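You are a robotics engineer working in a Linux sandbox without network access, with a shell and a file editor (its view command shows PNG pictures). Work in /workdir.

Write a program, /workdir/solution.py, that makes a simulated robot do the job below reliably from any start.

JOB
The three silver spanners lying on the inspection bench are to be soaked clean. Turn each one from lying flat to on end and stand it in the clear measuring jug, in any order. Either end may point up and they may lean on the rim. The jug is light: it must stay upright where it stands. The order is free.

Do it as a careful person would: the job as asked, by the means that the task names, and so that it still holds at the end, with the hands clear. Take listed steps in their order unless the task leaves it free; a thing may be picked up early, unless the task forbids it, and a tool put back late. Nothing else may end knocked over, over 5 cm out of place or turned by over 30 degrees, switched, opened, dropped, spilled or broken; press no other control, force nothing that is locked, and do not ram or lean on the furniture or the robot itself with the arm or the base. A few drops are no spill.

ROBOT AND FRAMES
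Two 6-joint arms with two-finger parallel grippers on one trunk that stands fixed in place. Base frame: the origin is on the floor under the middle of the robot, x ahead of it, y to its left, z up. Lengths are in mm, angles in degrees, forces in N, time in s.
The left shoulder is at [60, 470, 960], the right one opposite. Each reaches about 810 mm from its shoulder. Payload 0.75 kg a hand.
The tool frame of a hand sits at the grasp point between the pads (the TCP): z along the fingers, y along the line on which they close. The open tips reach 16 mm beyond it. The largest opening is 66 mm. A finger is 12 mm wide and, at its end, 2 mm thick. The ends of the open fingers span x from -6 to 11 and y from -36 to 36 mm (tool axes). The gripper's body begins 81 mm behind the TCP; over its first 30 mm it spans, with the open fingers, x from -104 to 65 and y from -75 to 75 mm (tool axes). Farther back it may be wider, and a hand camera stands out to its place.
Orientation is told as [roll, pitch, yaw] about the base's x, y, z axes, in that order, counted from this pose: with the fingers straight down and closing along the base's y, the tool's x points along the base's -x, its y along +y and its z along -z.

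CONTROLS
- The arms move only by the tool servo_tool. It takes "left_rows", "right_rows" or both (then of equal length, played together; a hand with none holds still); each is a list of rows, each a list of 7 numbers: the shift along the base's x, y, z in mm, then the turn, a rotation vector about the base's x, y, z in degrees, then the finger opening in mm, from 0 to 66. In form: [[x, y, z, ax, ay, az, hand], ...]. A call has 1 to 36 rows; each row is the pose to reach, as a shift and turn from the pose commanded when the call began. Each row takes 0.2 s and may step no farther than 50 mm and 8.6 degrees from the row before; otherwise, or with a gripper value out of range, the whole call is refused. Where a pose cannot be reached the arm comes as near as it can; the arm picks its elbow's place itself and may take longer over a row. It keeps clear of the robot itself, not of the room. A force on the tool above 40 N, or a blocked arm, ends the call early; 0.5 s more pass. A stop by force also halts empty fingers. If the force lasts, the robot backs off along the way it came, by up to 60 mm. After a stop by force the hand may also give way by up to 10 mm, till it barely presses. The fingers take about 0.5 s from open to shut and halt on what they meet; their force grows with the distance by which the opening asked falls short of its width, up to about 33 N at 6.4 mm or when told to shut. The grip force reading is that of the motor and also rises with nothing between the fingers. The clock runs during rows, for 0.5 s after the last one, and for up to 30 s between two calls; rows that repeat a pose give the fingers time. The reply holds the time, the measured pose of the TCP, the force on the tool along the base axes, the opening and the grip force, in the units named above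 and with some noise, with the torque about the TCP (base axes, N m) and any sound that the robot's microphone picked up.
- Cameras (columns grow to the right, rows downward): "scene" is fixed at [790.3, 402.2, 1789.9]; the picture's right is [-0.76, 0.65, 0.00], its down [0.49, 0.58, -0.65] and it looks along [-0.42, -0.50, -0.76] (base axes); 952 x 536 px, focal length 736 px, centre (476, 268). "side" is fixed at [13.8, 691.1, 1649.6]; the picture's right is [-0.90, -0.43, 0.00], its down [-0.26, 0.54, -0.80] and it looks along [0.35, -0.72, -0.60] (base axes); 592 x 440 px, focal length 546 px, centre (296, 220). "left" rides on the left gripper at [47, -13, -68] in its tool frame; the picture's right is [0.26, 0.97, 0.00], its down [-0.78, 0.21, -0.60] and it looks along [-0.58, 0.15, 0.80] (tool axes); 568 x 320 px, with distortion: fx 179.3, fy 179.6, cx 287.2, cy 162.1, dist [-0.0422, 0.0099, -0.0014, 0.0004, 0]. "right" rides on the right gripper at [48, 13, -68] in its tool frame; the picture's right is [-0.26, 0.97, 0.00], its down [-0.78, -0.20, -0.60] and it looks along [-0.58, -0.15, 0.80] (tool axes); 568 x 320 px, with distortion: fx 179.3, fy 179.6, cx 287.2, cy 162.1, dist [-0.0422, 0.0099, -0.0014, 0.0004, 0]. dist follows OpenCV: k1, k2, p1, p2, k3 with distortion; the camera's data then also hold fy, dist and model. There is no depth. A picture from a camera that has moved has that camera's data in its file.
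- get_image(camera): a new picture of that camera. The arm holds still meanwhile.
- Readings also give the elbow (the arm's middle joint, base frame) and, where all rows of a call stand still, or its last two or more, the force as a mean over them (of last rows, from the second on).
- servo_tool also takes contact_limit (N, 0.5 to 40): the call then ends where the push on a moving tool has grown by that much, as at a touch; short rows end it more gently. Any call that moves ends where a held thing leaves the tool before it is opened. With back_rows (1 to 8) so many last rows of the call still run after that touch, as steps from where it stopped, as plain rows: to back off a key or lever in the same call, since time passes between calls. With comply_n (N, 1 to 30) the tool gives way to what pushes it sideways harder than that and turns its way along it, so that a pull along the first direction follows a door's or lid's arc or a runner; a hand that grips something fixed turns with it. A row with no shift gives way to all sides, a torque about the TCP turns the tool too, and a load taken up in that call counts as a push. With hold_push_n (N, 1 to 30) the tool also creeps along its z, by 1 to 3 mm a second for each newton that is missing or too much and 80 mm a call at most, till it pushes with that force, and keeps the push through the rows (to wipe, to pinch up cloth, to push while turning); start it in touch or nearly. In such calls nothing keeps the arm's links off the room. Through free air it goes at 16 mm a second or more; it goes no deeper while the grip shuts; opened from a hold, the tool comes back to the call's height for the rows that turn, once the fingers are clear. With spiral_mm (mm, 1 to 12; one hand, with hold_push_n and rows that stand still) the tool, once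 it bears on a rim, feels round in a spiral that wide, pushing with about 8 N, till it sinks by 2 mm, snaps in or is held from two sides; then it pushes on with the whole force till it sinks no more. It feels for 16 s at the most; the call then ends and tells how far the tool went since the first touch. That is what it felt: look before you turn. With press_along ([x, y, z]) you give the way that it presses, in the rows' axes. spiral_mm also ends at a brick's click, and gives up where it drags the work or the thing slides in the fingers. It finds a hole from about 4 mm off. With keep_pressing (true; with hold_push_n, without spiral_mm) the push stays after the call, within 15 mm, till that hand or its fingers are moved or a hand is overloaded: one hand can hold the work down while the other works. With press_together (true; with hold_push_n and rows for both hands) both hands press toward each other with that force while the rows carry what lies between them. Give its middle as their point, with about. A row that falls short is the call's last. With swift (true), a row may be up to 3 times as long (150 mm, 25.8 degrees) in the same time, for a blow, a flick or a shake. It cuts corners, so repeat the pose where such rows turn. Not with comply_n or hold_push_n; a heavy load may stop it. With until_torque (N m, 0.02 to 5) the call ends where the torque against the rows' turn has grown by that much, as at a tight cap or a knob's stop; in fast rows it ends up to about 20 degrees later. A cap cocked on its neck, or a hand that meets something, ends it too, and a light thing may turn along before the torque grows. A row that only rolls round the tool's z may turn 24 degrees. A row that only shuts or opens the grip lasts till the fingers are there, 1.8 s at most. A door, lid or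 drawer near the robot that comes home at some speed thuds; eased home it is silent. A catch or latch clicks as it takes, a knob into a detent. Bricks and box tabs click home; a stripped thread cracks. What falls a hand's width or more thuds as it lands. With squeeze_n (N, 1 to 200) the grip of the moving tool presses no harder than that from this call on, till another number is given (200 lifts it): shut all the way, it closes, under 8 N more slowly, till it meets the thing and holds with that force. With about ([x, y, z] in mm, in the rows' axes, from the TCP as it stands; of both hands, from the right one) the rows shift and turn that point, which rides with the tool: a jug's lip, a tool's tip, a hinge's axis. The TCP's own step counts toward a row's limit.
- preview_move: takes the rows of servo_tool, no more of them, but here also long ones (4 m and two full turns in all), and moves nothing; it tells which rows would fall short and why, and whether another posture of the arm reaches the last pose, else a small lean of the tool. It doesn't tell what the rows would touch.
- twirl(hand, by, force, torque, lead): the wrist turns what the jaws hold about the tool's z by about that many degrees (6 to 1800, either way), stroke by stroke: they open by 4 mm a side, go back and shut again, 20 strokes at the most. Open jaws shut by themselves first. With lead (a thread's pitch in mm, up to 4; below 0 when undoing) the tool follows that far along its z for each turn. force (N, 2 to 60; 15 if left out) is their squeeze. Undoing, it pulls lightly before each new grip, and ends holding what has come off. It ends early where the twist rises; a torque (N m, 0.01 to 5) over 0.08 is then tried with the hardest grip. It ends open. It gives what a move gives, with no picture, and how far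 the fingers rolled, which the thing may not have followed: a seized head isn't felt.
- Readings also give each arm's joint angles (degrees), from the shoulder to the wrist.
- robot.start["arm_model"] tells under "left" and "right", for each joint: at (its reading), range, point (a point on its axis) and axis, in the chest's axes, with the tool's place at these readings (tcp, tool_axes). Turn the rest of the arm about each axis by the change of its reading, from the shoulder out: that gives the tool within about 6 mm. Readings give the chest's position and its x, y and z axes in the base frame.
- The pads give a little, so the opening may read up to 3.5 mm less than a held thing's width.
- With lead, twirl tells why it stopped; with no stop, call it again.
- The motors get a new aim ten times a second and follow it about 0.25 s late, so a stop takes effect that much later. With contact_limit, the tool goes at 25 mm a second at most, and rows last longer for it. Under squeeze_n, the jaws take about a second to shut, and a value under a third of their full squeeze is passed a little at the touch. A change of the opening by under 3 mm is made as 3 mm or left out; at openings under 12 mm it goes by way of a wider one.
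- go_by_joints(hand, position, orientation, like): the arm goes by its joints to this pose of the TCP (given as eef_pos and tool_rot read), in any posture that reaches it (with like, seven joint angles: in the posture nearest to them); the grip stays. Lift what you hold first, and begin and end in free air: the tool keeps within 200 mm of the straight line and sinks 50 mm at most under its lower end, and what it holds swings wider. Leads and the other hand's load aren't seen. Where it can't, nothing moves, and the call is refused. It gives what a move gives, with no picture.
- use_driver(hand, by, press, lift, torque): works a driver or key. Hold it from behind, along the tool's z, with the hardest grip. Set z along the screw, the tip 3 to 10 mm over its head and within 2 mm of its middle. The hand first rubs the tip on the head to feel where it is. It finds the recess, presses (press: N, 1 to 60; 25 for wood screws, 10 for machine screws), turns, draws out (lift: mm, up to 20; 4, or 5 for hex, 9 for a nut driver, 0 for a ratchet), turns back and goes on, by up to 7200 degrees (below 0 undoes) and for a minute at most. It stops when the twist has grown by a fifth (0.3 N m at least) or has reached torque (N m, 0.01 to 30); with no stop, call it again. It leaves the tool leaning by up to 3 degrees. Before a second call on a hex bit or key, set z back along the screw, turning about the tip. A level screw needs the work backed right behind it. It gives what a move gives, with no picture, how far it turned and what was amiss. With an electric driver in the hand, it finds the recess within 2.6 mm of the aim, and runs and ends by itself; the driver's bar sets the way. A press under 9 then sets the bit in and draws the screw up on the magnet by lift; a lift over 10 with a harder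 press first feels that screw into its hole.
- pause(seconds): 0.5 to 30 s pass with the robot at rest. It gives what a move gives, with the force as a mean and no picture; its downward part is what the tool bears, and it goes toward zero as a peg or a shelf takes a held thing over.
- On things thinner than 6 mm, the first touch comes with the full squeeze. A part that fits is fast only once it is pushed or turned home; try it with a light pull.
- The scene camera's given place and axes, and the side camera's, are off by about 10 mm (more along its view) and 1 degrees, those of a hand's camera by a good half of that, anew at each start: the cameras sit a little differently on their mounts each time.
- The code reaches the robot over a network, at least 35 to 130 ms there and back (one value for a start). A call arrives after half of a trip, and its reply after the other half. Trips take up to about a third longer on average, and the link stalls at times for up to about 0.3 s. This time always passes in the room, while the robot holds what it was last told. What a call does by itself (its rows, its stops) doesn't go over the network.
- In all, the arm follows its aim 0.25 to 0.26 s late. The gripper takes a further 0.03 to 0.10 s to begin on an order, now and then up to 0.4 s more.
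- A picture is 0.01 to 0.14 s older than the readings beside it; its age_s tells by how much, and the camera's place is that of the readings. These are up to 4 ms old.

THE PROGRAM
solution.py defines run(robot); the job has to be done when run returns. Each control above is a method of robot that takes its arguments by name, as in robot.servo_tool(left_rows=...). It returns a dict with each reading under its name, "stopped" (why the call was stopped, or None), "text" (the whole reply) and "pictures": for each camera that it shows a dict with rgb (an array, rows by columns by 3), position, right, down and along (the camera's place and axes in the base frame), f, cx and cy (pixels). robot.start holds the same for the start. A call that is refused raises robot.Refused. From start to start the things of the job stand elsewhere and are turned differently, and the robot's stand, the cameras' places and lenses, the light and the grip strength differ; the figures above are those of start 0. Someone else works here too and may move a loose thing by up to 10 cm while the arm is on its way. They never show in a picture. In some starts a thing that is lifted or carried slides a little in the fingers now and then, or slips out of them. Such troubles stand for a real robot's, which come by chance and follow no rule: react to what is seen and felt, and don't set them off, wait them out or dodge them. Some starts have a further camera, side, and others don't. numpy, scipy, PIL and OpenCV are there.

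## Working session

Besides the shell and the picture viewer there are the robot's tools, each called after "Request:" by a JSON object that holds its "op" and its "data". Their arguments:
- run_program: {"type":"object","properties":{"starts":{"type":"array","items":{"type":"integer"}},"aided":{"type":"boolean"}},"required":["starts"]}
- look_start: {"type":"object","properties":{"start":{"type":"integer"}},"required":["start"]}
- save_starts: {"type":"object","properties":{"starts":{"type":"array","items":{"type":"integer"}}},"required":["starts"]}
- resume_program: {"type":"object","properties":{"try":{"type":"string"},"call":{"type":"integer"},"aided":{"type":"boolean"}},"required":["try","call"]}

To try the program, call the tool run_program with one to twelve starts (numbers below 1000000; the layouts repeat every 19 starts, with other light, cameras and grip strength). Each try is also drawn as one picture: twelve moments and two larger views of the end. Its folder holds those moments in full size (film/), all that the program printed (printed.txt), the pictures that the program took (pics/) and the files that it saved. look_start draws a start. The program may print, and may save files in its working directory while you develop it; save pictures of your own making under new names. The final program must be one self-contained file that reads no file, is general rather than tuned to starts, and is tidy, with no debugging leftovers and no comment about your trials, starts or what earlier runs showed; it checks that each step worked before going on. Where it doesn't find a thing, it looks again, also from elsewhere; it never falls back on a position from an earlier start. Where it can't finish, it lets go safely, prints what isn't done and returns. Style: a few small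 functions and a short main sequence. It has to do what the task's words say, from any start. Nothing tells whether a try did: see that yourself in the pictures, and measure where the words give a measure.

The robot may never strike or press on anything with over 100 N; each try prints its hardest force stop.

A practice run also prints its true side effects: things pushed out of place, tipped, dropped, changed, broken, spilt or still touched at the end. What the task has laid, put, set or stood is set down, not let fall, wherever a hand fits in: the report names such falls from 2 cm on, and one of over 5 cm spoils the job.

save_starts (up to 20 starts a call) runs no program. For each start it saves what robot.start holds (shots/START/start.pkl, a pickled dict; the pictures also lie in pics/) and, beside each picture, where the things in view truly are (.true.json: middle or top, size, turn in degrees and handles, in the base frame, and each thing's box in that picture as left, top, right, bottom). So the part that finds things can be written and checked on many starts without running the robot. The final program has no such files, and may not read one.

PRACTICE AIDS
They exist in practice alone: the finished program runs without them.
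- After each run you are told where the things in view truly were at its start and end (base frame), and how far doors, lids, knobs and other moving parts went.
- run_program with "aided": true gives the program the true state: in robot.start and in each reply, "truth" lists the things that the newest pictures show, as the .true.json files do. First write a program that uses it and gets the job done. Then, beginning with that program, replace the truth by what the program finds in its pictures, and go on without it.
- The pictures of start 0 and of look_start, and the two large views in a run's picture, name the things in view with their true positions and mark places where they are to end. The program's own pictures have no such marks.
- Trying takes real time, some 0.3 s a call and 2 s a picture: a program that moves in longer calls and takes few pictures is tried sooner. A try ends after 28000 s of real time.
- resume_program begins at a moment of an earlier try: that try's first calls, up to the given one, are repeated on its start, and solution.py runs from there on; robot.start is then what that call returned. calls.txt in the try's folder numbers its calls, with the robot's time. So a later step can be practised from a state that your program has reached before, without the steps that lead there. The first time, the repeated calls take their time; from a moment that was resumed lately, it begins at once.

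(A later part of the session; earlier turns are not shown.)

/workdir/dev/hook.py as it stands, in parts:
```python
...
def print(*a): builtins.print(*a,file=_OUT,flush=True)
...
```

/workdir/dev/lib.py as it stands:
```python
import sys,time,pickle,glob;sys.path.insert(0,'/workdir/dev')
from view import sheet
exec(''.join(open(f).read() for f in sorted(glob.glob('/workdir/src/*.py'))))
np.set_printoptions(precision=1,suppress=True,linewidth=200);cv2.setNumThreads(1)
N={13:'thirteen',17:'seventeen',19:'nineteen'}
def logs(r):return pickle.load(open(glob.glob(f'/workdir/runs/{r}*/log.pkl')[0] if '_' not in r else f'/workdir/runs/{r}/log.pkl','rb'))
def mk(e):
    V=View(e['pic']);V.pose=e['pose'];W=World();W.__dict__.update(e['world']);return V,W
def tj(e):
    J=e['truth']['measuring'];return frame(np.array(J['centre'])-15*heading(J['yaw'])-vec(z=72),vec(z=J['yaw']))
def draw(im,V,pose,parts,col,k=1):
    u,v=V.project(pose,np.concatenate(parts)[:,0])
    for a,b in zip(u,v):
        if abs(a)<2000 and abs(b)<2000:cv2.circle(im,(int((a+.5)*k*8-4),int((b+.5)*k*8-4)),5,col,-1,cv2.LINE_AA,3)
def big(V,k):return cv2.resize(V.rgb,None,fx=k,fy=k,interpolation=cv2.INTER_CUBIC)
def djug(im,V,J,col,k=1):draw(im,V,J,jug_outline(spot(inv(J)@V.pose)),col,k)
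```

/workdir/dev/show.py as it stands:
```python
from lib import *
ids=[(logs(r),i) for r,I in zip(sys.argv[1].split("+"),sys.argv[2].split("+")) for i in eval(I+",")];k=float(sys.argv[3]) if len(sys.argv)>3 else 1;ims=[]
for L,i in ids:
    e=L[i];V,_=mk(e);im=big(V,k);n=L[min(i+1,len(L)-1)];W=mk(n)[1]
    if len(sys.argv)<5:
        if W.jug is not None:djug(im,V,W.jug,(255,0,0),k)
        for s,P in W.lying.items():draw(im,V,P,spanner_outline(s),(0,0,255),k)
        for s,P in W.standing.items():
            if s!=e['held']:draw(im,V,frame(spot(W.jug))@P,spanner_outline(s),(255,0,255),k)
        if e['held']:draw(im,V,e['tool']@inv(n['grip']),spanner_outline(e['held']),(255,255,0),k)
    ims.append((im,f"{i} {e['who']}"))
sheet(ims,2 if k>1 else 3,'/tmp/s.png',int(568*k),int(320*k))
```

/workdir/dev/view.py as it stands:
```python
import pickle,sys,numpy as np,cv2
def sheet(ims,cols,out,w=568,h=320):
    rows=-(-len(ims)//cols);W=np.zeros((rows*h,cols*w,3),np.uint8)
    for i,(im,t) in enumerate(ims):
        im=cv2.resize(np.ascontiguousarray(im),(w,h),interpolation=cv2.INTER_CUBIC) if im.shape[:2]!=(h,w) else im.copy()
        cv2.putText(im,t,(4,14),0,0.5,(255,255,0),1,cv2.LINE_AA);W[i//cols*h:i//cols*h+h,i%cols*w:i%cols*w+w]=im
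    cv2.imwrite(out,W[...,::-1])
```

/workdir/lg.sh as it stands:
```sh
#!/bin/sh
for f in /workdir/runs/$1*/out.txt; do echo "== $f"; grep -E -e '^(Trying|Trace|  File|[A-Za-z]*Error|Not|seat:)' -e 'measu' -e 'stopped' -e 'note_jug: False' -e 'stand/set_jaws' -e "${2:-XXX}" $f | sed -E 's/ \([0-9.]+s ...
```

```bash
cd /workdir && ./lg.sh 022_start4 'plan_stand|plan_pick' | head -60; ./lg.sh 022_start0 'plan_stand|plan_pick' | head -70
```

```text
== /workdir/runs/022_start4/out.txt
plan_pick: left 13 tip[28.6 0. -6. ] lean-4 az0 side0 
plan_pick: left 13 tip[28.6 0. -6. ] lean-4 az0 side0 
plan_stand: 27.8 foot[-16. 8.] lean18 az25 tool17 q[529. -45. 84. 117. 24. 54.] entry[521. -48. 72. 126. 32. 53.] centre [619.5 18.8 947.2]
 #30 64s stand/lower o13.6 [measu [620 8 932] y0 t0 z0] [thirt [613 18 1000] y-4 t78 z52]
Trying again: the spanner did not reach the jug's floor
plan_stand: 28.8 foot[-5. 3.] lean18 az21 tool15 q[542. -45. 84. 115. 21. 58.] entry[528. -48. 72. 128. 28. 51.] centre [629.1 4.1 947.3]
 #47 90s stand/lower o13.2 [measu [628 4 932] y-1 t0 z0] [thirt [620 6 1007] y-16 t78 z60]
Trying again: the spanner did not reach the jug's floor
plan_stand: 33.1 foot[-5. -6.] lean18 az8 tool13 q[548. -46. 85. 114. 20. 62.] entry[529. -47. 73. 134. 26. 45.] centre [628.9 -11.7 947.2]
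 #55 107s line_up/travel o0.0 stopped in row 15 (left hand): the held thing left the tool [measu [627 0 932] y1 t0 z0] [thirt [597 -14 940] y153 t90 z-3]
Trying again: the spanner slipped out
plan_pick: left 13 tip[-31.6 0. -6. ] lean-4 az180 side0 
plan_pick: left 19 tip[-40. 0. -6.] lean12 az180 side0 
Trying again: the fingers missed the shank
plan_pick: left 19 tip[-40. 0. -6.] lean12 az180 side0 
plan_pick: left 17 tip[-40. 0. -6.] lean12 az180 side0 
plan_stand: 16.4 foot[-26. 8.] lean17 az10 tool13 q[582. -43. 75. 25. 33. 152.] entry[570. -46. 62. 38. 28. 141.] centre [623.6 7.7 960.5]
seat: True high 4 true 15.0 jugz -5 inside score 0.19 [0.3 10.9 -3.8]
 #107 205s stand/set_jaws o30.0 [measu [629 -1 932] y0 t0 z0] [seven [631 -3 950] y150 t57 z1] [thirt [598 -15 940] y154 t90 z-3]
plan_pick: left 19 tip[-17.8 0. -6. ] lean-0 az180 side6 drag to [428.3 51.2 866. ]
plan_pick: left 19 tip[-17.8 0. -6. ] lean-0 az180 side6 drag to [428.3 51.2 866. ]
 #129 249s lay_down/reach o0.0 stopped in row 11 (left hand): the held thing left the tool [ninet [435 55 865] y-90 t1 z-2]
Trying again: the spanner slipped out
plan_pick: left 19 tip[-17.8 0. -6. ] lean-0 az180 side6 drag to [428.3 51.2 866. ]
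plan_pick: left 19 tip[-40. 0. -6.] lean20 az180 side0 
 #142 277s next_step/line_up o0.0 stopped in row 10 (left hand): the held thing left the tool [ninet [438 66 865] y-90 t1 z-2]
Trying again: the spanner slipped out
plan_pick: left 19 tip[-40. 0. -6.] lean20 az180 side0 
plan_pick: left 19 tip[-40. 0. -6.] lean20 az180 side0 
plan_stand: 41.9 foot[-35. -5.] lean15 az-12 tool14 q[592. -46. 73. 23. 44. 159.] entry[591. -45. 59. 20. 42. 160.] centre [601.8 -4.6 968.1]
Trying again: the spanner did not reach the jug's floor
 #170 335s check_jug/travel o18.0 [ninet [352 7 1091] y129 t53 z140] [measu [266 75 876] y-22 t61 z-103] [seven [211 83 837] y10 t154 z-65] [thirt [219 79 828] y170 t160 z-66]
note_jug: False [358.3 -85.6 56. ] score 0.03 z 4 sag [3.2 1.7]
note_jug: False [358.3 -85.6 56. ] score 0.03 z 1 sag [3.2 1.7]
note_jug: False [358.3 -85.6 56. ] score 0.01 z -4 sag [3.2 1.7]
Trying again: the jug is not in sight
Not done: standing the 13 mm spanner in the jug
Not done: standing the 19 mm spanner in the jug
Not done: finding the jug upright
== /workdir/runs/022_start0/out.txt
plan_pick: right 13 tip[28.6 0. -6. ] lean36 az0 side0 
plan_pick: right 13 tip[28.6 0. -6. ] lean36 az0 side0 
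plan_stand: 5.8 foot[-4. 5.] lean18 az15 tool24 q[570. 34. 70. 17. 62. 151.] entry[557. 30. 54. 26. 59. 146.] centre [559.3 -66.9 947.3]
seat: True high 3 true 5.0 jugz 1 inside score 0.06 [9.4 -0.6 -0.6]
 #31 60s stand/set_jaws o27.5 [thirt [553 -59 947] y58 t70 z3]
plan_pick: right 17 tip[21.4 0. -6. ] lean28 az0 side0 
plan_pick: right 17 tip[21.4 0. -6. ] lean28 az0 side0 
plan_stand: 19.8 foot[0. -9.] lean19 az-16 tool-28 q[560. 43. 71. -25. 54. -143.] entry[540. 48. 56. -38. 50. -135.] centre [585.8 -85. 959.7]
Trying again: the spanner did not reach the jug's floor
plan_stand: 16.0 foot[-25. -14.] lean21 az-13 tool-34 q[546. 44. 70. -28. 56. -139.] entry[529. 49. 55. -41. 53. -130.] centre [571.1 -100.9 958.6]
 #74 142s lower/seat o0.0 stopped in row 9 (right hand): the held thing left the tool [measu [566 -91 932] y0 t0 z0] [seven [571 -91 952] y35 t123 z2] [thirt [555 -60 947] y55 t69 z3]
Trying again: the spanner slipped out
plan_pick: right 17 tip[21.4 0. -6. ] lean28 az0 side0 
Trying again: the spanner is not where it was
plan_pick: right 19 tip[17.8 0. -6. ] lean44 az-6 side-6 drag to [382.3 -44.7 866. ]
plan_pick: right 19 tip[17.8 0. -6. ] lean44 az-24 side0 drag to [381.9 -44. 866. ]
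plan_pick: right 19 tip[17.8 0. -6. ] lean36 az0 side0 
plan_pick: right 19 tip[17.8 0. -6. ] lean36 az0 side0 
note_jug: False [-16.8 9.8 0. ] score 0.17 z -10 sag [-0.5 3.2]
note_jug: False [-16.8 9.8 0. ] score 0.11 z -7 sag [-0.5 3.2]
note_jug: False [-16.8 9.8 0. ] score 0.14 z -4 sag [-0.5 3.2]
Trying again: the jug is not in sight
 #134 258s lay_down/reach o0.0 stopped in row 5 (right hand): the held thing left the tool [ninet [371 -43 865] y-113 t1 z-2]
Trying again: the spanner slipped out
plan_pick: right 19 tip[17.8 0. -6. ] lean36 az0 side0 
plan_pick: right 19 tip[17.8 0. -6. ] lean36 az0 side0 
plan_stand: 7.0 foot[-27. -7.] lean18 az-22 tool-18 q[570. 39. 68. -10. 65. -159.] entry[573. 44. 52. -20. 67. -154.] centre [565.3 -104.4 966.9]
 #173 331s lower/seat o19.5 [ninet [569 -98 986] y11 t64 z25] [measu [565 -92 932] y0 t0 z0] [seven [569 -92 952] y36 t123 z2] [thirt [554 -61 947] y55 t69 z3]
seat: True high 7 true 25.0 jugz -6 inside score 0.03 [-0. -6.6 -1.9]
 #175 333s stand/set_jaws o33.6 [ninet [566 -95 957] y-7 t58 z1]
plan_pick: left 17 tip[-21.4 0. -6. ] lean44 az-162 side6 drag to [363.4 -35.5 866. ]
note_jug: False [-7.7 -1.8 0. ] score 0.06 z 1 sag [0. 0.]
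note_jug: False [-7.7 -1.8 0. ] score 0.02 z 11 sag [0. 0.]
 #208 394s travel/reach o41.9 stopped in row 1 (left hand): the force on the tool passed its limit at 40 N (the readings are from after the stop) 
Trying again: stopped in row 1 (left hand): the force on the tool passed its limit at 40 N (the readings are from after the stop)
plan_pick: left 17 tip[-21.4 0. -6. ] lean44 az-162 side6 drag to [363.4 -35.5 866. ]
note_jug: False [-7.7 -1.8 0. ] score 0.07 z -2 sag [0. 0.]
note_jug: False [-7.7 -1.8 0. ] score 0.04 z 11 sag [0. 0.]
 #217 411s travel/reach o41.9 stopped in row 1 (left hand): the force on the tool passed its limit at 40 N (the readings are from after the stop) 
Trying again: stopped in row 1 (left hand): the force on the tool passed its limit at 40 N (the readings are from after the stop)
plan_pick: left 17 tip[-21.4 0. -6. ] lean44 az-162 side6 drag to [363.4 -35.5 866. ]
note_jug: False [-7.7 -1.8 0. ] score 0.06 z -2 sag [0. 0.]
note_jug: False [-7.7 -1.8 0. ] score 0.05 z 0 sag [0. 0.]
 #227 431s travel/reach o41.9 stopped in row 2 (left hand): the force on the tool passed its limit at 40 N (the readings are from after the stop) 
Trying again: stopped in row 2 (left hand): the force on the tool passed its limit at 40 N (the readings are from after the stop)
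plan_pick: left 17 tip[-21.4 0. -6. ] lean44 az-162 side6 drag to [363.4 -35.5 866. ]
note_jug: False [-7.7 -1.8 0. ] score 0.07 z -3 sag [0. 0.]
note_jug: False [-7.7 -1.8 0. ] score 0.06 z 12 sag [0. 0.]
 #236 450s travel/reach o41.9 stopped in row 1 (left hand): the force on the tool passed its limit at 40 N (the readings are from after the stop) 
Trying again: stopped in row 1 (left hand): the force on the tool passed its limit at 40 N (the readings are from after the stop)
plan_pick: left 17 tip[-21.4 0. -6. ] lean44 az-162 side6 drag to [363.4 -35.5 866. ]
note_jug: False [-7.7 -1.8 0. ] score 0.08 z -2 sag [0. 0.]
note_jug: False [-7.7 -1.8 0. ] score 0.03 z 12 sag [0. 0.]
 #246 470s travel/reach o41.9 stopped in row 1 (left hand): the force on the tool passed its limit at 40 N (the readings are from after the stop) 
Trying again: stopped in row 1 (left hand): the force on the tool passed its limit at 40 N (the readings are from after the stop)
plan_pick: left 17 tip[-21.4 0. -6. ] lean44 az-162 side6 drag to [363.4 -35.5 866. ]
note_jug: False [-7.7 -1.8 0. ] score 0.08 z -2 sag [0. 0.]
note_jug: False [-7.7 -1.8 0. ] score 0.04 z 11 sag [0. 0.]
 #256 488s travel/reach o41.9 stopped in row 1 (left hand): the force on the tool passed its limit at 40 N (the readings are from after the stop) 
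Trying again: stopped in row 1 (left hand): the force on the tool passed its limit at 40 N (the readings are from after the stop)
Not done: standing the 17 mm spanner in the jug
```

```bash
cd /workdir && grep -n -E 'note_spanners|look: view|note_jug' runs/022_start0/out.txt | cut -c1-200 | sed -n 1,90p; sed -n '/#15[89] /,/#170 /p' runs/022_start4/out.txt | cut -c1-230
```

```text
4:look: view 0 right q[565.  49.  40.   0. 119.  49.] mount 0.47 [ 47.6  12.3 -74.2] (0.3s)
6:look: view 1 left q[492.   0.  29.   0. 115.   0.] mount 0.45 [ 42.9  -6.7 -66.3] (0.4s)
7:note_spanners: 1.14/208 1.10/216 1.10/180 -> 17:[-15.1   8.    1. ] y-92 19:[-15.1   5.2   1. ] y-91 13:[-15.8   8.3   2. ] y-92 (1.1s)
11:look: view 2 right q[535.  44.  44.  10. 105. -61.] mount 0.27 [ 46.   11.7 -71.3] (0.3s)
12:note_jug: True [-14.5  13.6   0. ] score 0.33 z 1 sag [-0.9  3.8] (0.1s)
13:note_spanners: 0.93/177 0.83/203 -> 13:[-15.5   0.9   2. ] y-87 17:[-16.1   4.8   1. ] y-87 (1.0s)
17:look: view 3 right q[402.  48.  67.  17.  50. -56.] mount 0.36 [ 51.2  12.3 -70.3] (0.3s)
26:look: view 4 right q[372.  44.  64.  52.  35. -84.] mount 0.36 [ 51.2  12.3 -70.3] (0.5s)
33:look: view 5 right q[516.  41.  50.  13.  65. 160.] mount 0.36 [ 51.2  12.3 -70.3] (0.5s)
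34:note_jug: True [-7.3  0.4  0. ] score 0.39 z 1 sag [0.6 1.5] (0.2s)
40:look: view 6 right q[557.  30.  54.  26.  59. 146.] (0.3s)
50:look: view 7 right q[569.  35.  70.  16.  61. 151.] (0.4s)
59:look: view 8 right q[546.  27.  55.  18.  74. 147.] (0.4s)
60:note_jug: True [-2.3  1.3  0. ] score 0.27 z 3 sag [-1.2  0.3] (0.2s)
66:look: view 9 right q[503.  56.  41.  -6.  88. -39.] (0.4s)
67:note_jug: True [-13.5  13.8   0. ] score 0.30 z -0 sag [-1.4  2. ] (0.2s)
68:note_spanners: 1.17/215 1.16/203 -> 19:[-13.8   9.2   1. ] y-88 17:[-14.2   5.9   1. ] y-87 (0.9s)
73:look: view 10 right q[442.  42.  71.  19.  55. -60.] (0.0s)
82:look: view 11 right q[446.  42.  66.  33.  45. -69.] (0.5s)
88:look: view 12 right q[ 543.   69.   55.  -37.   74. -128.] (0.5s)
89:note_jug: True [-4.6  4.2  0. ] score 0.24 z -6 sag [-2.4 -1.2] (0.6s)
95:look: view 13 right q[ 539.   48.   56.  -38.   50. -135.] (0.5s)
105:look: view 14 right q[ 545.   40.   53.   -6.   43. -175.] (0.5s)
110:look: view 15 right q[ 533.   32.   56.  -11.   78. -151.] (0.4s)
111:note_jug: True [-8.7 -1.4  0. ] score 0.25 z -4 sag [-2.8  2.1] (0.2s)
116:look: view 16 right q[ 529.   49.   55.  -40.   53. -133.] (0.5s)
131:look: view 17 right q[495.  55.  46.  -8.  86. -57.] (0.0s)
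132:note_jug: True [-13.   13.6   0. ] score 0.29 z -1 sag [-1.8  1.9] (0.2s)
133:note_spanners: 0.84/215 -> 19:[-15.3   7.2   1. ] y-88 (0.7s)
137:look: view 18 right q[ 467.    7.   41.   33.   93. -105.] (0.0s)
138:note_jug: True [12.3 38.2  0. ] score 0.20 z 7 sag [-1.5  1.9] (0.6s)
139:note_spanners: 0.89/240 -> 19:[ 2.  47.5  1. ] y-89 (0.8s)
142:look: view 19 right q[528.  84.  48. -32.  97. -15.] (0.0s)
143:note_jug: True [-14.   15.6   0. ] score 0.25 z -4 sag [-2.  -0.1] (0.4s)
144:note_spanners: 1.17/211 -> 19:[-14.9   6.4   1. ] y-88 (0.6s)
150:look: view 20 right q[529.  41.  45.   5.  89. -72.] (0.0s)
151:note_jug: True [-13.9  12.2   0. ] score 0.27 z 1 sag [-0.7  2.3] (0.1s)
152:note_spanners: 1.07/219 -> 19:[-16.1   8.6   1. ] y-88 (0.8s)
157:look: view 21 right q[444.  29.  73.  33.  55. -80.] (0.0s)
179:look: view 22 right q[497.  40.  41.   5.  88. -74.] (0.0s)
180:note_jug: True [-16.8   9.8   0. ] score 0.27 z 1 sag [-0.5  3.2] (0.1s)
181:note_spanners: 1.16/216 -> 19:[-18.6   3.5   1. ] y-107 (0.6s)
186:look: view 23 right q[373.  46.  70.  24.  34. -43.] (0.0s)
197:look: view 24 right q[412.  46.  65.  39.  24. -56.] (0.6s)
203:look: view 25 right q[ 553.   65.   61.  -30.   75. -132.] (0.3s)
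204:note_jug: False [-16.8   9.8   0. ] score 0.17 z -10 sag [-0.5  3.2] (0.3s)
209:look: view 26 right q[ 470.   33.   54.  -17.   54. -160.] (0.3s)
210:note_jug: False [-16.8   9.8   0. ] score 0.11 z -7 sag [-0.5  3.2] (0.4s)
214:look: view 27 right q[ 556.   69.   45.  -31.   91. -137.] (0.6s)
215:note_jug: False [-16.8   9.8   0. ] score 0.14 z -4 sag [-0.5  3.2] (0.6s)
229:look: view 28 right q[462. -15.  20.  -0. 100.   1.] (0.0s)
231:look: view 29 left q[462.  15.  10.  -0. 100.   0.] (0.4s)
232:note_spanners: 1.17/214 -> 19:[-16.8   6.2   1. ] y-115 (0.8s)
233:note_spanners:  ->  (1.0s)
234:note_spanners:  ->  (0.8s)
235:note_spanners: 0.67/156 ->  (0.6s)
241:look: view 30 right q[503.  66.  42. -11.  90. -22.] (0.0s)
242:note_jug: True [-11.8  12.9   0. ] score 0.26 z -3 sag [-1.4  2.4] (0.2s)
243:note_spanners: 1.17/213 -> 19:[-14.8   0.7   1. ] y-110 (1.0s)
248:look: view 31 right q[360.  47.  69.  21.  32. -37.] (0.0s)
259:look: view 32 right q[398.  48.  64.  32.  20. -45.] (0.5s)
265:look: view 33 right q[ 550.   62.   61.  -28.   70. -136.] (0.5s)
266:note_jug: True [-1.7 -3.5  0. ] score 0.20 z -6 sag [-1.4  2. ] (0.4s)
272:look: view 34 right q[ 575.   44.   52.  -20.   67. -155.] (0.6s)
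283:look: view 35 right q[ 571.   39.   67.  -10.   66. -159.] (0.6s)
291:look: view 36 right q[ 549.   40.   55.  -10.   73. -158.] (0.0s)
292:note_jug: True [-7.7 -1.8  0. ] score 0.28 z -1 sag [-1.4  0.9] (0.2s)
299:look: view 37 right q[461. -15.  20.  -0. 100.   1.] (0.0s)
301:look: view 38 left q[460.  15.  10.  -0. 100.   0.] (0.3s)
302:note_spanners:  ->  (0.7s)
303:note_spanners:  ->  (1.0s)
304:note_spanners:  ->  (0.7s)
305:note_spanners:  ->  (0.8s)
311:look: view 39 right q[459. -16.  20.   1. 100.  -1.] (0.0s)
313:look: view 40 left q[459. -31.   9.   1. 100.  -1.] (0.4s)
314:note_spanners:  ->  (0.9s)
315:note_spanners:  ->  (1.0s)
316:note_spanners:  ->  (0.8s)
317:note_spanners:  ->  (1.0s)
323:look: view 41 right q[460.  32.  11.  -2. 101.   1.] (0.0s)
325:look: view 42 left q[458.  14.  10.   0. 100.  -1.] (0.4s)
326:note_spanners:  ->  (1.0s)
327:note_spanners: 0.62/214 ->  (1.0s)
328:note_spanners:  ->  (0.8s)
329:note_spanners: 0.65/173 -> 17:[191.6 143.5 -86. ] y-85 (0.7s)
334:look: view 43 left q[530.   6.  54. -43.  74. 106.] (0.0s)
335:note_jug: False [-7.7 -1.8  0. ] score 0.06 z 1 sag [0. 0.] (0.4s)
336:note_spanners:  ->  (0.7s)
339:look: view 44 left q[529.  -3.  63. -42.  60. 106.] (0.0s)
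340:note_jug: False [-7.7 -1.8  0. ] score 0.02 z 11 sag [0. 0.] (0.3s)
  #158 pic left 
note_grip: v31 0.35 tip[-48.1  -0.3  -4.1] lean21 az180 side0 true [-1.2 -1.8  0.7]
look: view 31 left q[543. -63.  65.  40.  47. 136.] (0.6s)
note_jug: True [-3.6 -4.   0. ] score 0.31 z -4 sag [3.2 1.7] (0.2s)
plan_stand: 41.9 foot[-35.  -5.] lean15 az-12 tool14 q[592. -46.  73.  23.  44. 159.] entry[591. -45.  59.  20.  42. 160.] centre [601.8  -4.6 968.1] (0.2s)
  #159 318s line_up/travel l n25 d[154  63 118 -14 -10   1   0] p[ 580   12 1186] F[-18  19 -12] o18.0   [ninet [ 593    8 1136] y-67 t91 z167]
  #160 pic left 
note_grip: v32 0.28 tip[-53.   -0.1  -2.4] lean24 az180 side0 true [-5.2 -2.8  1.6]
look: view 32 left q[595. -45.  59.  21.  44. 159.] (0.6s)
  #161 320s stand/lower l n2 d[-3  4 13  1  1 -1  0] p[ 578   14 1200] F[-19  19 -14] o18.0   [ninet [ 589   10 1149] y-95 t91 z181]
  #162 322s stand/lower l n6 d[  5  -6 -55   3   3   0   0] p[ 583    9 1135] F[ 10 -11   6] o18.0   [ninet [ 593    7 1084] y157 t87 z115] [thirt [595 -17 940] y158 t95 z-3]
  #163 322s stand/lower l n1 d[-1  0  9  0 -1  0  0] p[ 583    9 1140] F[-11  14 -10] o18.0   [ninet [ 593    7 1088] y156 t87 z120]
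  #164 324s stand/lower l n5 d[ 10 -15 -46   5   3   0   0] p[ 591   -2 1106] F[-20  24 -10] o18.0   [ninet [ 599   -1 1054] y131 t83 z85] [thirt [595 -19 940] y160 t96 z-3]
  #165 325s stand/lower l n1 d[ 0  0 14  0  0  0  0] p[ 590   -3 1120] F[-19  21 -10] o18.0   [ninet [ 598   -1 1067] y130 t83 z99]
Trying again: the spanner did not reach the jug's floor
  #166 326s back_off l n7 d[ 0  0 81 -4 -5  0  0] p[ 590   -3 1141] F[-8  9 -3] o18.0   [ninet [ 600   -4 1089] y126 t85 z121]
  #167 327s back_off l n5 d[ 0  1 60 -3 -4  0  0] p[ 591   -4 1137] F[ 2 -3 -1] o18.0   [ninet [ 601   -5 1085] y126 t85 z116]
  #168 328s back_off l n6 d[-1  2 64 -3 -4  0  0] p[ 589   -1 1155] F[-3  4  0] o18.0   [ninet [ 600   -3 1104] y123 t87 z135]
  #169 pic left 
note_grip: v33 0.27 tip[-53.1   0.2  -3.6] lean23 az-180 side0 true [-6.8 -1.4 -2. ]
look: view 33 left q[610. -46.  62.  17.  59. 166.] (0.6s)
  #170 335s check_jug/travel l n26 d[-222  -13  -25    8    7  -17    0] p[ 363  -10 1136] F[-8 14 -8] o18.0   [ninet [ 352    7 1091] y129 t53 z140] [measu [266  75 876] y-22 t61 z-103] [seven [211  83 837] y10 t154 z-65] [thirt 
```

```bash
cd /workdir && for s in 5 8 9 7; do ./lg.sh 022_start$s 'plan_stand|plan_pick' | uniq | sed -E 's/ entry\[[^]]*\]//; s/stopped in row.*held thing left the tool/SLIP/' | cut -c1-170; done
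```

```text
== /workdir/runs/022_start5/out.txt
plan_pick: right 13 tip[28.6 0. -6. ] lean36 az0 side0 
Trying again: the spanner has moved
plan_pick: right 13 tip[28.6 0. -6. ] lean36 az0 side0 
plan_pick: right 13 tip[28.6 0. -6. ] lean-0 az0 side0 drag to [358.6 -107.1 866. ]
plan_pick: right 13 tip[28.6 0. -6. ] lean36 az0 side0 
Trying again: the spanner has moved
plan_pick: right 13 tip[28.6 0. -6. ] lean36 az0 side0 
plan_stand: 9.7 foot[-12. 11.] lean20 az21 tool40 q[420. 12. 64. 31. 52. 125.] centre [473.9 -284.9 946.1]
 #62 116s lower/seat o13.3 [measu [477 -322 933] y-45 t1 z-1] [thirt [490 -299 950] y45 t68 z7]
 #63 117s lower/seat o13.3 [measu [478 -323 933] y-45 t1 z-1] [thirt [492 -300 950] y46 t68 z7]
seat: True high -9 true 7.0 jugz -13 inside score 0.02 [-7.4 1.1 3.5]
 #66 120s stand/set_jaws o27.1 [measu [479 -325 934] y-45 t3 z-4] [thirt [480 -316 941] y45 t57 z5]
 #67 122s stand/back_off o27.3 [measu [478 -329 932] y-45 t0 z0] [thirt [477 -318 939] y51 t56 z3]
plan_pick: right 17 tip[21.4 0. -6. ] lean28 az0 side0 
note_jug: False [2.5 0.1 0. ] score 0.13 z 5 sag [3.4 -3.6]
plan_stand: 0.8 foot[-20. -17.] lean19 az-19 tool-32 q[405. 27. 60. -29. 47. -136.] centre [488.4 -340.3 959.3]
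 #103 187s stand/lower o18.3 [measu [477 -330 932] y-45 t0 z0] [seven [478 -344 984] y9 t70 z25] [thirt [476 -320 939] y52 t56 z3]
 #104 189s lower/seat o18.3 [measu [476 -333 932] y-43 t0 z0] [seven [481 -344 957] y5 t65 z2] [thirt [478 -322 939] y59 t57 z2]
 #105 190s lower/seat o18.3 [measu [474 -333 932] y-43 t0 z0] [seven [480 -345 957] y6 t64 z2] [thirt [476 -323 939] y59 t57 z3]
seat: True high -2 true 2.0 jugz 4 inside score 0.17 [-6.4 5.8 3. ]
 #107 192s stand/set_jaws o32.4 [seven [483 -340 953] y9 t60 z1] [thirt [477 -323 940] y60 t58 z2]
plan_pick: right 19 tip[-40. 0. -6.] lean20 az180 side0 
plan_stand: 4.5 foot[-33. 5.] lean22 az-11 tool-10 q[339. 25. 58. -33. 21. -141.] centre [470.4 -324.2 964.1]
 #138 260s stand/lower o18.4 [ninet [456 -338 1030] y-159 t75 z63] [measu [472 -335 932] y-41 t0 z0] [seven [481 -338 953] y14 t59 z2] [thirt [474 -324 940] y62 t58 z2]
 #140 262s stand/lower o18.4 [ninet [462 -339 993] y-164 t71 z28] [measu [470 -336 932] y-40 t0 z0] [seven [480 -339 953] y15 t59 z2] [thirt [473 -326 940] y63 t58 z2]
 #141 265s lower/seat o18.4 [ninet [466 -334 966] y-162 t66 z4] [measu [469 -339 932] y-37 t0 z0] [seven [479 -338 953] y26 t59 z2] [thirt [472 -329 940] y67 t58 z2]
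 #142 266s lower/seat o18.4 [ninet [464 -335 966] y-162 t65 z4] [measu [466 -341 932] y-37 t0 z0] [seven [476 -340 953] y25 t59 z2] [thirt [469 -331 940] y67 t58 z2]
seat: True high 1 true 4.0 jugz 2 inside score 0.14 [-13.2 0.4 2.4]
 #144 267s stand/set_jaws o32.5 [ninet [469 -328 959] y-158 t60 z1] [seven [477 -339 953] y25 t60 z1] [thirt [472 -331 940] y69 t59 z2]
== /workdir/runs/022_start8/out.txt
plan_pick: right 13 tip[28.6 0. -6. ] lean36 az0 side0 
plan_stand: 4.0 foot[-3. 3.] lean18 az17 tool22 q[560. 33. 70. 18. 55. 150.] centre [561.6 -68. 947.3]
seat: True high -6 true 4.0 jugz -7 inside score 0.08 [8.3 2.9 -3.3]
 #31 61s stand/set_jaws o27.7 [thirt [563 -68 946] y58 t66 z4]
plan_pick: right 17 tip[21.4 0. -6. ] lean36 az0 side0 
plan_pick: right 17 tip[21.4 0. -6. ] lean28 az0 side0 
plan_stand: 10.4 foot[-16. -22.] lean20 az-11 tool-38 q[549. 44. 71. -38. 55. -130.] centre [581.1 -102.4 959.1]
Trying again: the spanner did not reach the jug's floor
plan_stand: 12.2 foot[-29. -7.] lean20 az-16 tool-36 q[537. 45. 71. -37. 53. -129.] centre [563.4 -100.3 959. ]
seat: True high -3 true 2.0 jugz -11 inside score 0.13 [-4.4 16.9 -4.8]
 #86 163s stand/set_jaws o32.3 [measu [560 -94 932] y4 t0 z0] [seven [569 -99 953] y32 t59 z2] [thirt [555 -77 944] y60 t63 z4]
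plan_pick: right 19 tip[17.8 0. -6. ] lean44 az-24 side0 drag to [401.7 -59.5 866. ]
plan_pick: right 19 tip[17.8 0. -6. ] lean44 az-24 side0 drag to [402. -58.2 866. ]
plan_pick: right 19 tip[17.8 0. -6. ] lean36 az0 side0 
plan_stand: 9.4 foot[-37. 9.] lean20 az-21 tool-21 q[541. 42. 67. -16. 56. -150.] centre [545.3 -100.3 965.6]
 #143 268s lower/seat o20.5 [ninet [539 -96 971] y28 t77 z3] [measu [560 -97 932] y7 t0 z0] [seven [567 -98 952] y44 t60 z1] [thirt [555 -81 944] y64 t63 z4]
seat: True high -6 true 3.0 jugz -5 inside score 0.14 [1.1 -5.4 -1.6]
 #147 273s stand/set_jaws o34.3 [ninet [559 -94 959] y20 t58 z2] [seven [566 -97 952] y45 t58 z2] [thirt [552 -82 943] y66 t62 z4]
== /workdir/runs/022_start9/out.txt
plan_pick: right 13 tip[28.6 0. -6. ] lean28 az0 side0 
plan_pick: right 13 tip[28.6 0. -6. ] lean36 az0 side0 
plan_stand: 1.7 foot[-15. 6.] lean18 az20 tool27 q[555. 38. 68. 15. 65. 152.] centre [498.4 -72.2 947.3]
 #32 62s lower/seat o12.2 [measu [515 -89 933] y0 t1 z0] [thirt [506 -54 965] y60 t65 z24]
seat: False high -30 true 24.0 jugz -3 inside score 0.17 [-4.9 8.1 -7.2]
Trying again: the spanner did not reach the jug's floor
plan_stand: 5.3 foot[-27. 14.] lean18 az23 tool23 q[542. 40. 67. 13. 62. 154.] centre [482. -72.5 947.3]
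 #50 91s lower/seat o12.2 [measu [514 -89 933] y0 t0 z0] [thirt [488 -51 976] y61 t65 z36]
 #51 92s lower/seat o12.2 [measu [512 -86 933] y4 t0 z0] [thirt [488 -51 971] y61 t65 z31]
 #52 93s lower/seat o12.2 [measu [511 -86 932] y5 t0 z0] [thirt [489 -54 965] y62 t64 z24]
seat: False high -30 true 24.0 jugz -1 inside score 0.17 [-2.2 1.6 -3.9]
Trying again: the spanner did not reach the jug's floor
plan_stand: 5.1 foot[-6. 14.] lean18 az14 tool36 q[555. 37. 69. 22. 64. 144.] centre [495.8 -59.2 947.4]
Trying again: the spanner did not reach the jug's floor
plan_stand: 16.6 foot[1. -2.] lean18 az20 tool16 q[518. 38. 69. 15. 47. 151.] centre [510.4 -64. 947. ]
 #83 138s lower/seat o12.2 [measu [511 -85 932] y5 t0 z0] [thirt [513 -61 960] y62 t72 z15]
 #84 139s lower/seat o12.2 [measu [511 -86 933] y5 t0 z0] [thirt [512 -62 960] y62 t72 z15]
seat: True high -25 true 15.0 jugz -3 inside score 0.11 [-10.6 11.6 0.7]
 #86 141s stand/set_jaws o26.3 [measu [514 -90 932] y5 t0 z0] [thirt [515 -64 947] y60 t69 z4]
plan_pick: right 17 tip[21.4 0. -6. ] lean36 az0 side0 
plan_stand: 4.5 foot[-23. -12.] lean20 az-20 tool-45 q[543. 49. 69. -31. 64. -131.] centre [521.6 -103.5 959.1]
seat: True high 4 true 3.0 jugz -0 inside score 0.15 [10.7 -1.1 1.9]
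 #123 210s stand/set_jaws o31.9 [seven [517 -93 951] y29 t57 z2] [thirt [513 -64 947] y62 t69 z4]
plan_pick: left 19 tip[0. 0. -6.] lean20 az-170 side6 drag to [301.1 -48.8 866. ]
plan_pick: left 19 tip[0. 0. -6.] lean32 az-160 side6 drag to [303.3 -52. 866. ]
plan_pick: right 19 tip[17.8 0. -6. ] lean28 az0 side0 
plan_pick: right 19 tip[-40. 0. -6.] lean20 az180 side0 
plan_stand: 3.3 foot[-34. 9.] lean23 az-5 tool-20 q[510. 49. 67. -29. 41. -144.] centre [501. -81.9 963.7]
Trying again: the spanner did not reach the jug's floor
plan_stand: 5.7 foot[-30. 6.] lean20 az-21 tool-34 q[523. 51. 68. -39. 51. -126.] centre [508.5 -93.8 965.3]
 #192 360s lower/seat o18.2 [ninet [508 -94 982] y-161 t62 z22] [measu [504 -94 932] y3 t0 z0] [seven [507 -96 951] y27 t57 z3] [thirt [505 -69 947] y59 t69 z4]
seat: True high 15 true 22.0 jugz -3 inside score 0.02 [-5.5 -6.5 -1.8]
 #194 362s stand/set_jaws o32.0 [ninet [515 -90 977] y-159 t56 z24]
== /workdir/runs/022_start7/out.txt
plan_pick: left 13 tip[-40. 0. -6.] lean28 az180 side0 
plan_stand: 3.0 foot[-6. 8.] lean18 az18 tool32 q[527. -45. 69. 26. 55. 141.] centre [526. 110. 947.1]
Trying again: the spanner did not reach the jug's floor
plan_stand: 24.6 foot[-3. 18.] lean21 az27 tool48 q[535. -48. 72. 37. 61. 119.] centre [539.5 118.8 945.6]
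 #40 78s lower/seat o12.2 [measu [516 110 933] y1 t1 z-1] [thirt [536 119 947] y169 t71 z2]
 #41 78s lower/seat o12.2 [measu [517 109 933] y2 t1 z-1] [thirt [537 117 948] y169 t70 z3]
seat: True high 2 true 3.0 jugz 1 inside score 0.17 [6.3 -0.1 4.5]
 #43 80s stand/set_jaws o26.2 [measu [516 109 932] y1 t0 z0] [thirt [534 113 947] y159 t72 z1]
plan_pick: left 17 tip[0. 0. -6.] lean-0 az0 side0 drag to [283.3 161.7 866. ]
plan_pick: left 17 tip[-40. 0. -6.] lean28 az180 side0 
plan_stand: 0.0 foot[-15. -15.] lean18 az-21 tool-23 q[523. -37. 65. -19. 52. -151.] centre [495.5 79.4 960.1]
seat: True high -6 true 3.0 jugz -8 inside score 0.10 [-7.6 2.5 4.5]
 #84 164s stand/set_jaws o29.6 [seven [507 96 949] y132 t55 z3] [thirt [529 101 945] y135 t75 z-1]
plan_pick: left 19 tip[-17.8 0. -6. ] lean20 az178 side6 drag to [324. 163.6 866. ]
plan_pick: left 19 tip[-17.8 0. -6. ] lean20 az180 side0 drag to [324. 163.6 866. ]
plan_pick: left 19 tip[-40. 0. -6.] lean20 az180 side0 
 #124 241s next_step/line_up o0.0 SLIP [ninet [323 170 865] y-89 t1 z-2]
Trying again: the spanner slipped out
plan_pick: left 19 tip[-40. 0. -6.] lean20 az180 side0 
 #137 267s next_step/line_up o0.0 SLIP [ninet [323 172 865] y-92 t1 z-2]
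Trying again: the spanner slipped out
plan_pick: left 19 tip[-40. 0. -6.] lean20 az180 side0 
 #149 292s next_step/line_up o0.0 SLIP [ninet [321 173 865] y-93 t1 z-2]
Trying again: the spanner slipped out
plan_pick: left 19 tip[-40. 0. -6.] lean20 az180 side0 
plan_stand: 3.8 foot[-34. -2.] lean20 az-1 tool9 q[477. -43. 66. 20. 30. 156.] centre [501.1 104.1 965.4]
seat: True high -5 true 2.0 jugz 3 inside score 0.05 [-13.4 -1.5 -4.1]
 #182 349s stand/set_jaws o32.0 [ninet [507 100 960] y145 t60 z2] [thirt [529 102 945] y135 t73 z-1]
```

```bash
cd /workdir && sq(){ sed -E 's/ \([0-9.]+s\)//; s/ +/ /g; s/\[ /[/g' | cut -c1-190; }; sed -n '/#9 /,/#35 /p' runs/022_start9/out.txt | sq; echo; sed -n '/#19 /,/Trying/p' runs/022_start7/out.txt | sq;  grep -B7 -m1 'Trying' runs/022_start8/out.txt | sq
```

```text
 #9 22s grasp/reach r n3 d[1 19 -20 17 1 2 42] p[269 -107 906] F[1 0 6] o41.9 [thirt [281 -119 864] y-90 t1 z-2]
 #10 23s grasp/reach r n3 d[3 -2 -13 0 0 0 42] p[272 -109 893] F[1 2 6] o41.9 
 #11 25s next_step/grasp r n5 d[0 1 -20 0 0 1 42] p[272 -108 874] F[-1 0 11] o41.8 
 #12 29s grasp/pinch r n12 d[0 0 0 0 0 0 0] p[272 -108 874] F[-3 -2 6] o12.4 [thirt [277 -119 864] y-89 t1 z-2]
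 #13 32s next_step/line_up r n11 d[0 0 130 15 -9 0 0] p[272 -109 985] F[3 4 -8] o12.4 [thirt [279 -117 974] y-88 t16 z87]
 #14 pic right 
note_grip: v4 0.16 tip[34.1 -1.2 -5.7] lean45 az-2 side-0 true [51.3 3.5 -2.9]
look: view 4 right q[324. 47. 62. 60. 32. -92.] mount 0.25 [44.2 14.9 -59.5]
 #15 41s check_jug/travel r n36 d[97 -33 192 -28 -97 118 0] p[369 -141 1190] F[-12 -9 -14] o12.4 [thirt [373 -129 1195] y61 t65 z253]
 #16 42s check_jug/travel r n1 d[9 5 -17 -1 3 -2 0] p[377 -137 1172] F[-9 -7 -6] o12.4 [thirt [382 -124 1177] y56 t63 z236]
 #17 43s travel/reach r n2 d[1 -1 -12 1 -5 -5 0] p[385 -133 1146] F[15 12 9] o12.4 [thirt [392 -122 1150] y57 t63 z209]
 #18 44s travel/reach r n2 d[-7 -4 14 1 -2 0 0] p[378 -137 1160] F[13 11 8] o12.4 [thirt [385 -125 1165] y59 t65 z223]
 #19 pic right 
note_grip: v5 0.14 tip[27.5 0.5 -0.3] lean41 az2 side-0 true [51.2 -2. -3.1]
look: view 5 right q[534. 41. 45. 12. 82. 160.] mount 0.25 [44.2 14.9 -59.5]
note_jug: True [-4.6 2.6 0. ] score 0.37 z -3 sag [3.2 -1. ]
plan_stand: 1.7 foot[-15. 6.] lean18 az20 tool27 q[555. 38. 68. 15. 65. 152.] entry[554. 33. 51. 25. 67. 148.] centre [498.4 -72.2 947.3]
 #20 47s line_up/travel r n8 d[104 31 5 15 -9 0 0] p[475 -110 1176] F[-14 -8 -8] o12.4 [thirt [482 -100 1186] y62 t84 z238]
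 #21 48s travel/reach r n2 d[7 4 -11 -1 1 1 0] p[483 -106 1165] F[-16 -8 -11] o12.4 [thirt [490 -96 1175] y61 t84 z228]
 #22 pic right 
note_grip: v6 0.13 tip[21.3 1.2 2.7] lean43 az1 side1 true [52.5 -2.9 -3.9]
look: view 6 right q[553. 33. 51. 25. 66. 148.]
 #23 50s stand/lower r n6 d[3 8 -55 -4 2 0 0] p[487 -99 1115] F[0 0 5] o12.4 [thirt [495 -89 1125] y61 t80 z178]
 #24 51s stand/lower r n1 d[-1 1 -5 0 0 0 0] p[487 -98 1111] F[1 0 4] o12.4 [thirt [494 -87 1120] y60 t80 z173]
 #25 53s stand/lower r n6 d[7 14 -52 -7 4 0 0] p[494 -86 1053] F[-16 -11 -7] o12.4 [thirt [502 -74 1060] y60 t72 z116]
 #26 54s stand/lower r n1 d[0 2 6 0 0 0 0] p[494 -84 1060] F[-15 -13 -7] o12.4 [thirt [502 -72 1067] y59 t72 z122]
 #27 55s stand/lower r n5 d[1 13 -42 -4 2 0 0] p[494 -72 1018] F[-16 -13 -8] o12.2 [thirt [502 -60 1024] y60 t68 z81]
 #28 58s lower/seat r n9 d[4 6 -34 -2 1 0 0] p[497 -65 983] F[-16 -13 -5] o12.2 [thirt [505 -54 988] y59 t65 z47]
 #29 59s lower/seat r n2 d[1 -1 -5 0 0 0 0] p[498 -65 981] F[-4 -4 2] o12.2 [thirt [506 -53 986] y60 t65 z45]
 #30 60s lower/seat r n3 d[0 -1 -9 0 0 0 0] p[498 -65 972] F[3 2 5] o12.2 [thirt [507 -53 977] y60 t65 z35]
 #31 61s lower/seat r n2 d[0 -1 -6 0 0 0 0] p[498 -66 965] F[3 2 5] o12.2 [thirt [506 -54 970] y60 t65 z29]
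 #32 62s lower/seat r n2 d[0 -1 -5 0 0 0 0] p[498 -66 961] F[3 2 6] o12.2 [measu [515 -89 933] y0 t1 z0] [thirt [506 -54 965] y60 t65 z24]
 #33 pic right 
note_grip: v7 0.11 tip[29.6 0.3 -0.3] lean41 az2 side-0 true [50.2 -3.5 -4. ]
look: view 7 right q[544. 38. 71. 15. 60. 151.]
seat: False high -30 true 24.0 jugz -3 inside score 0.17 [-4.9 8.1 -7.2]
Trying again: the spanner did not reach the jug's floor
 #34 66s back_off r n17 d[0 0 202 13 -14 0 0] p[504 -60 1136] F[1 1 -7] o12.2 [thirt [511 -50 1144] y86 t81 z197]
 #35 68s back_off r n3 d[-6 -6 27 2 -2 1 0] p[499 -64 1163] F[17 14 7] o12.2 [thirt [506 -54 1172] y102 t84 z224]

 #19 48s line_up/travel l n17 d[37 -127 82 -3 -19 1 0] p[480 117 1156] F[-9 9 -5] o12.2 [thirt [491 116 1137] y146 t83 z189]
 #20 pic left [thirt [492 115 1136] y146 t83 z188]
note_grip: v7 0.21 tip[-20.9 -0.9 0.7] lean32 az179 side0 true [-7.1 -1. 2.2]
look: view 7 left q[522. -51. 53. 38. 57. 134.]
 #21 51s stand/lower l n30 d[27 -7 -8 7 -6 179 0] p[489 114 1154] F[-4 8 -1] o12.2 [thirt [506 119 1134] y158 t84 z186]
 #22 52s stand/lower l n24 d[17 -5 -5 7 -6 141 0] p[490 113 1145] F[2 -4 0] o12.2 [thirt [506 119 1125] y156 t84 z177]
 #23 53s stand/lower l n24 d[16 -4 4 8 -7 141 0] p[491 112 1135] F[7 -11 0] o12.2 [thirt [506 119 1114] y152 t84 z166]
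 #24 54s stand/lower l n24 d[23 -5 -43 12 -9 139 0] p[491 111 1132] F[0 0 -6] o12.2 [thirt [506 119 1111] y151 t84 z163]
 #25 54s stand/lower l n24 d[22 -4 -40 12 -9 139 0] p[488 116 1147] F[-3 6 -3] o12.2 [thirt [504 122 1127] y156 t84 z178]
 #26 55s stand/lower l n3 d[0 0 56 0 0 0 0] p[488 116 1147] F[-3 6 -2] o12.2 
Trying again: the spanner did not reach the jug's floor
 #60 124s stand/lower r n6 d[9 6 -52 -3 4 0 0] p[532 -111 1115] F[-1 0 3] o18.2 [seven [543 -108 1085] y53 t88 z123]
 #61 125s stand/lower r n1 d[2 -1 1 0 0 0 0] p[534 -110 1111] F[-6 -6 -1] o18.2 [seven [544 -108 1081] y51 t87 z119]
 #62 126s stand/lower r n1 d[0 -1 5 1 0 0 0] p[536 -111 1111] F[0 2 1] o18.2 [seven [546 -108 1081] y47 t87 z119]
 #63 126s stand/lower r n1 d[-2 0 5 0 0 0 0] p[536 -111 1110] F[-5 -5 -7] o18.2 
 #64 127s stand/lower r n1 d[-1 0 6 0 0 0 0] p[536 -112 1113] F[-6 -9 -9] o18.2 [seven [546 -110 1084] y46 t87 z122]
 #65 129s stand/lower r n6 d[15 9 -48 -3 7 0 0] p[546 -105 1079] F[-14 -14 -7] o18.2 [seven [553 -103 1048] y33 t82 z86]
 #66 130s stand/lower r n1 d[0 0 14 0 0 0 0] p[546 -105 1091] F[-14 -17 -9] o18.2 [seven [554 -103 1059] y33 t82 z97]
Trying again: the spanner did not reach the jug's floor
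```

```bash
cd /workdir/dev && export OMP_NUM_THREADS=1 OPENBLAS_NUM_THREADS=1 && grep -E 'look: view|note_jug|note_grip' ../runs/022_start5/out.txt | sed -n '/view 1[0-9] /,$p' | sed -E 's/ \([0-9.]+s\)//; s/ +/ /g; s/\[ /[/g' | cut -c1-120; python3 -c "
from lib import *
print([(i,e['who'].split('/')[-1]) for i,e in enumerate(logs('022_start5'))])"
```

```text
look: view 10 right q[327. 58. 62. -51. 19. 67.]
note_grip: v11 0.20 tip[17.6 -1.9 3. ] lean38 az-0 side-0 true [5.5 1.9 6.3]
look: view 11 right q[495. 18. 34. 13. 88. 156.]
note_jug: True [10. -6.6 0. ] score 0.30 z -13 sag [0.8 -4.8]
note_grip: v12 0.24 tip[19.4 -3. 4.3] lean39 az0 side-0 true [16.1 -7.9 6.9]
look: view 12 right q[428. 1. 44. 45. 61. 118.]
note_grip: v13 0.26 tip[18.5 -3.2 3.7] lean39 az1 side-0 true [10.2 -8.3 8. ]
look: view 13 right q[417. 12. 65. 31. 50. 123.]
look: view 14 right q[501. -1. 52. 28. 78. 126.]
note_jug: True [-2. 0.5 0. ] score 0.29 z -9 sag [0.3 -6.3]
look: view 15 right q[495. 40. 39. 4. 97. -22.]
note_jug: True [2.5 0.1 0. ] score 0.30 z -2 sag [3.4 -3.6]
look: view 16 right q[338. 39. 63. 11. 43. -30.]
note_grip: v17 0.16 tip[19.5 -1.4 -5.1] lean43 az3 side-0 true [-2.4 9.5 3.9]
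look: view 17 right q[324. 44. 57. 3. 21. -4.]
note_grip: v18 0.18 tip[23.7 -0.8 -4.3] lean44 az5 side-1 true [-10.8 -2.9 6.5]
look: view 18 right q[409. 22. 40. -21. 73. -148.]
note_jug: False [2.5 0.1 0. ] score 0.13 z 5 sag [3.4 -3.6]
note_grip: v19 0.15 tip[26.4 -3.5 3. ] lean36 az4 side-2 true [-9.8 -11.4 8.5]
look: view 19 right q[516. 51. 57. -30. 83. -121.]
note_jug: True [3. 9.5 0. ] score 0.27 z 4 sag [4.9 -3.9]
note_grip: v20 0.18 tip[29.1 -4.2 4.6] lean36 az5 side-3 true [-8.2 -16. 9.4]
look: view 20 right q[432. 38. 39. -41. 59. -127.]
note_grip: v21 0.21 tip[29.6 -5.5 7.7] lean38 az7 side-3 true [-3.5 -17.9 14.5]
look: view 21 right q[399. 27. 60. -29. 45. -136.]
look: view 22 right q[416. 36. 42. -27. 67. -138.]
note_jug: True [0.5 5.6 0. ] score 0.28 z 6 sag [3.5 -4. ]
look: view 23 right q[487. 79. 45. -35. 96. -157.]
note_jug: True [-2.1 13.1 0. ] score 0.32 z 4 sag [6.5 -2.3]
look: view 24 right q[548. 38. 73. 1. 81. 154.]
note_grip: v25 0.21 tip[-40.6 0.1 -5.9] lean15 az-180 side0 true [-1. -0.1 -3.5]
look: view 25 right q[556. 37. 67. -2. 97. 173.]
note_grip: v26 0.21 tip[-39. 1. -3.9] lean19 az-178 side0 true [5.9 5.6 0.7]
look: view 26 right q[501. 51. 37. -19. 84. -144.]
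note_jug: True [-5.3 6.4 0. ] score 0.28 z 2 sag [5.2 -3.9]
note_grip: v27 0.24 tip[-39. 1.7 -2. ] lean21 az-178 side1 true [2.5 20.5 3.3]
look: view 27 right q[354. 32. 35. -47. 28. -131.]
note_grip: v28 0.20 tip[-38.7 -2.2 1.6] lean20 az178 side-1 true [1.2 -20.6 -4. ]
look: view 28 right q[343. 26. 58. -29. 23. -146.]
look: view 29 right q[371. 31. 36. -14. 57. -159.]
note_jug: True [-1.5 2.2 0. ] score 0.24 z 3 sag [3.8 -3.8]
look: view 30 right q[464. -14. 20. -1. 101. 1.]
look: view 31 left q[461. 14. 10. 0. 100. -0.]
[(0, 'survey'), (1, 'survey'), (2, 'choose'), (3, 'grasp'), (4, 'choose'), (5, 'grasp'), (6, 'choose'), (7, 'grasp'), (8, 'choose'), (9, 'grasp'), (10, 'line_up'), (11, 'check_jug'), (12, 'line_up'), (13, '_seat'), (14, 'check_jug'), (15, 'choose'), (16, 'grasp'), (17, 'line_up'), (18, 'check_jug'), (19, 'check_jug'), (20, 'line_up'), (21, '_seat'), (22, 'check_jug'), (23, 'choose'), (24, 'grasp'), (25, 'line_up'), (26, 'check_jug'), (27, 'line_up'), (28, '_seat'), (29, 'check_jug'), (30, 'survey'), (31, 'survey')]
```

```bash
cd /workdir/dev && export OMP_NUM_THREADS=1 OPENBLAS_NUM_THREADS=1 && python3 show.py 022_start5+022_start9+022_start8 11,12,19,20,26,27+4,6+6 1
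```

```text
(no output)
```

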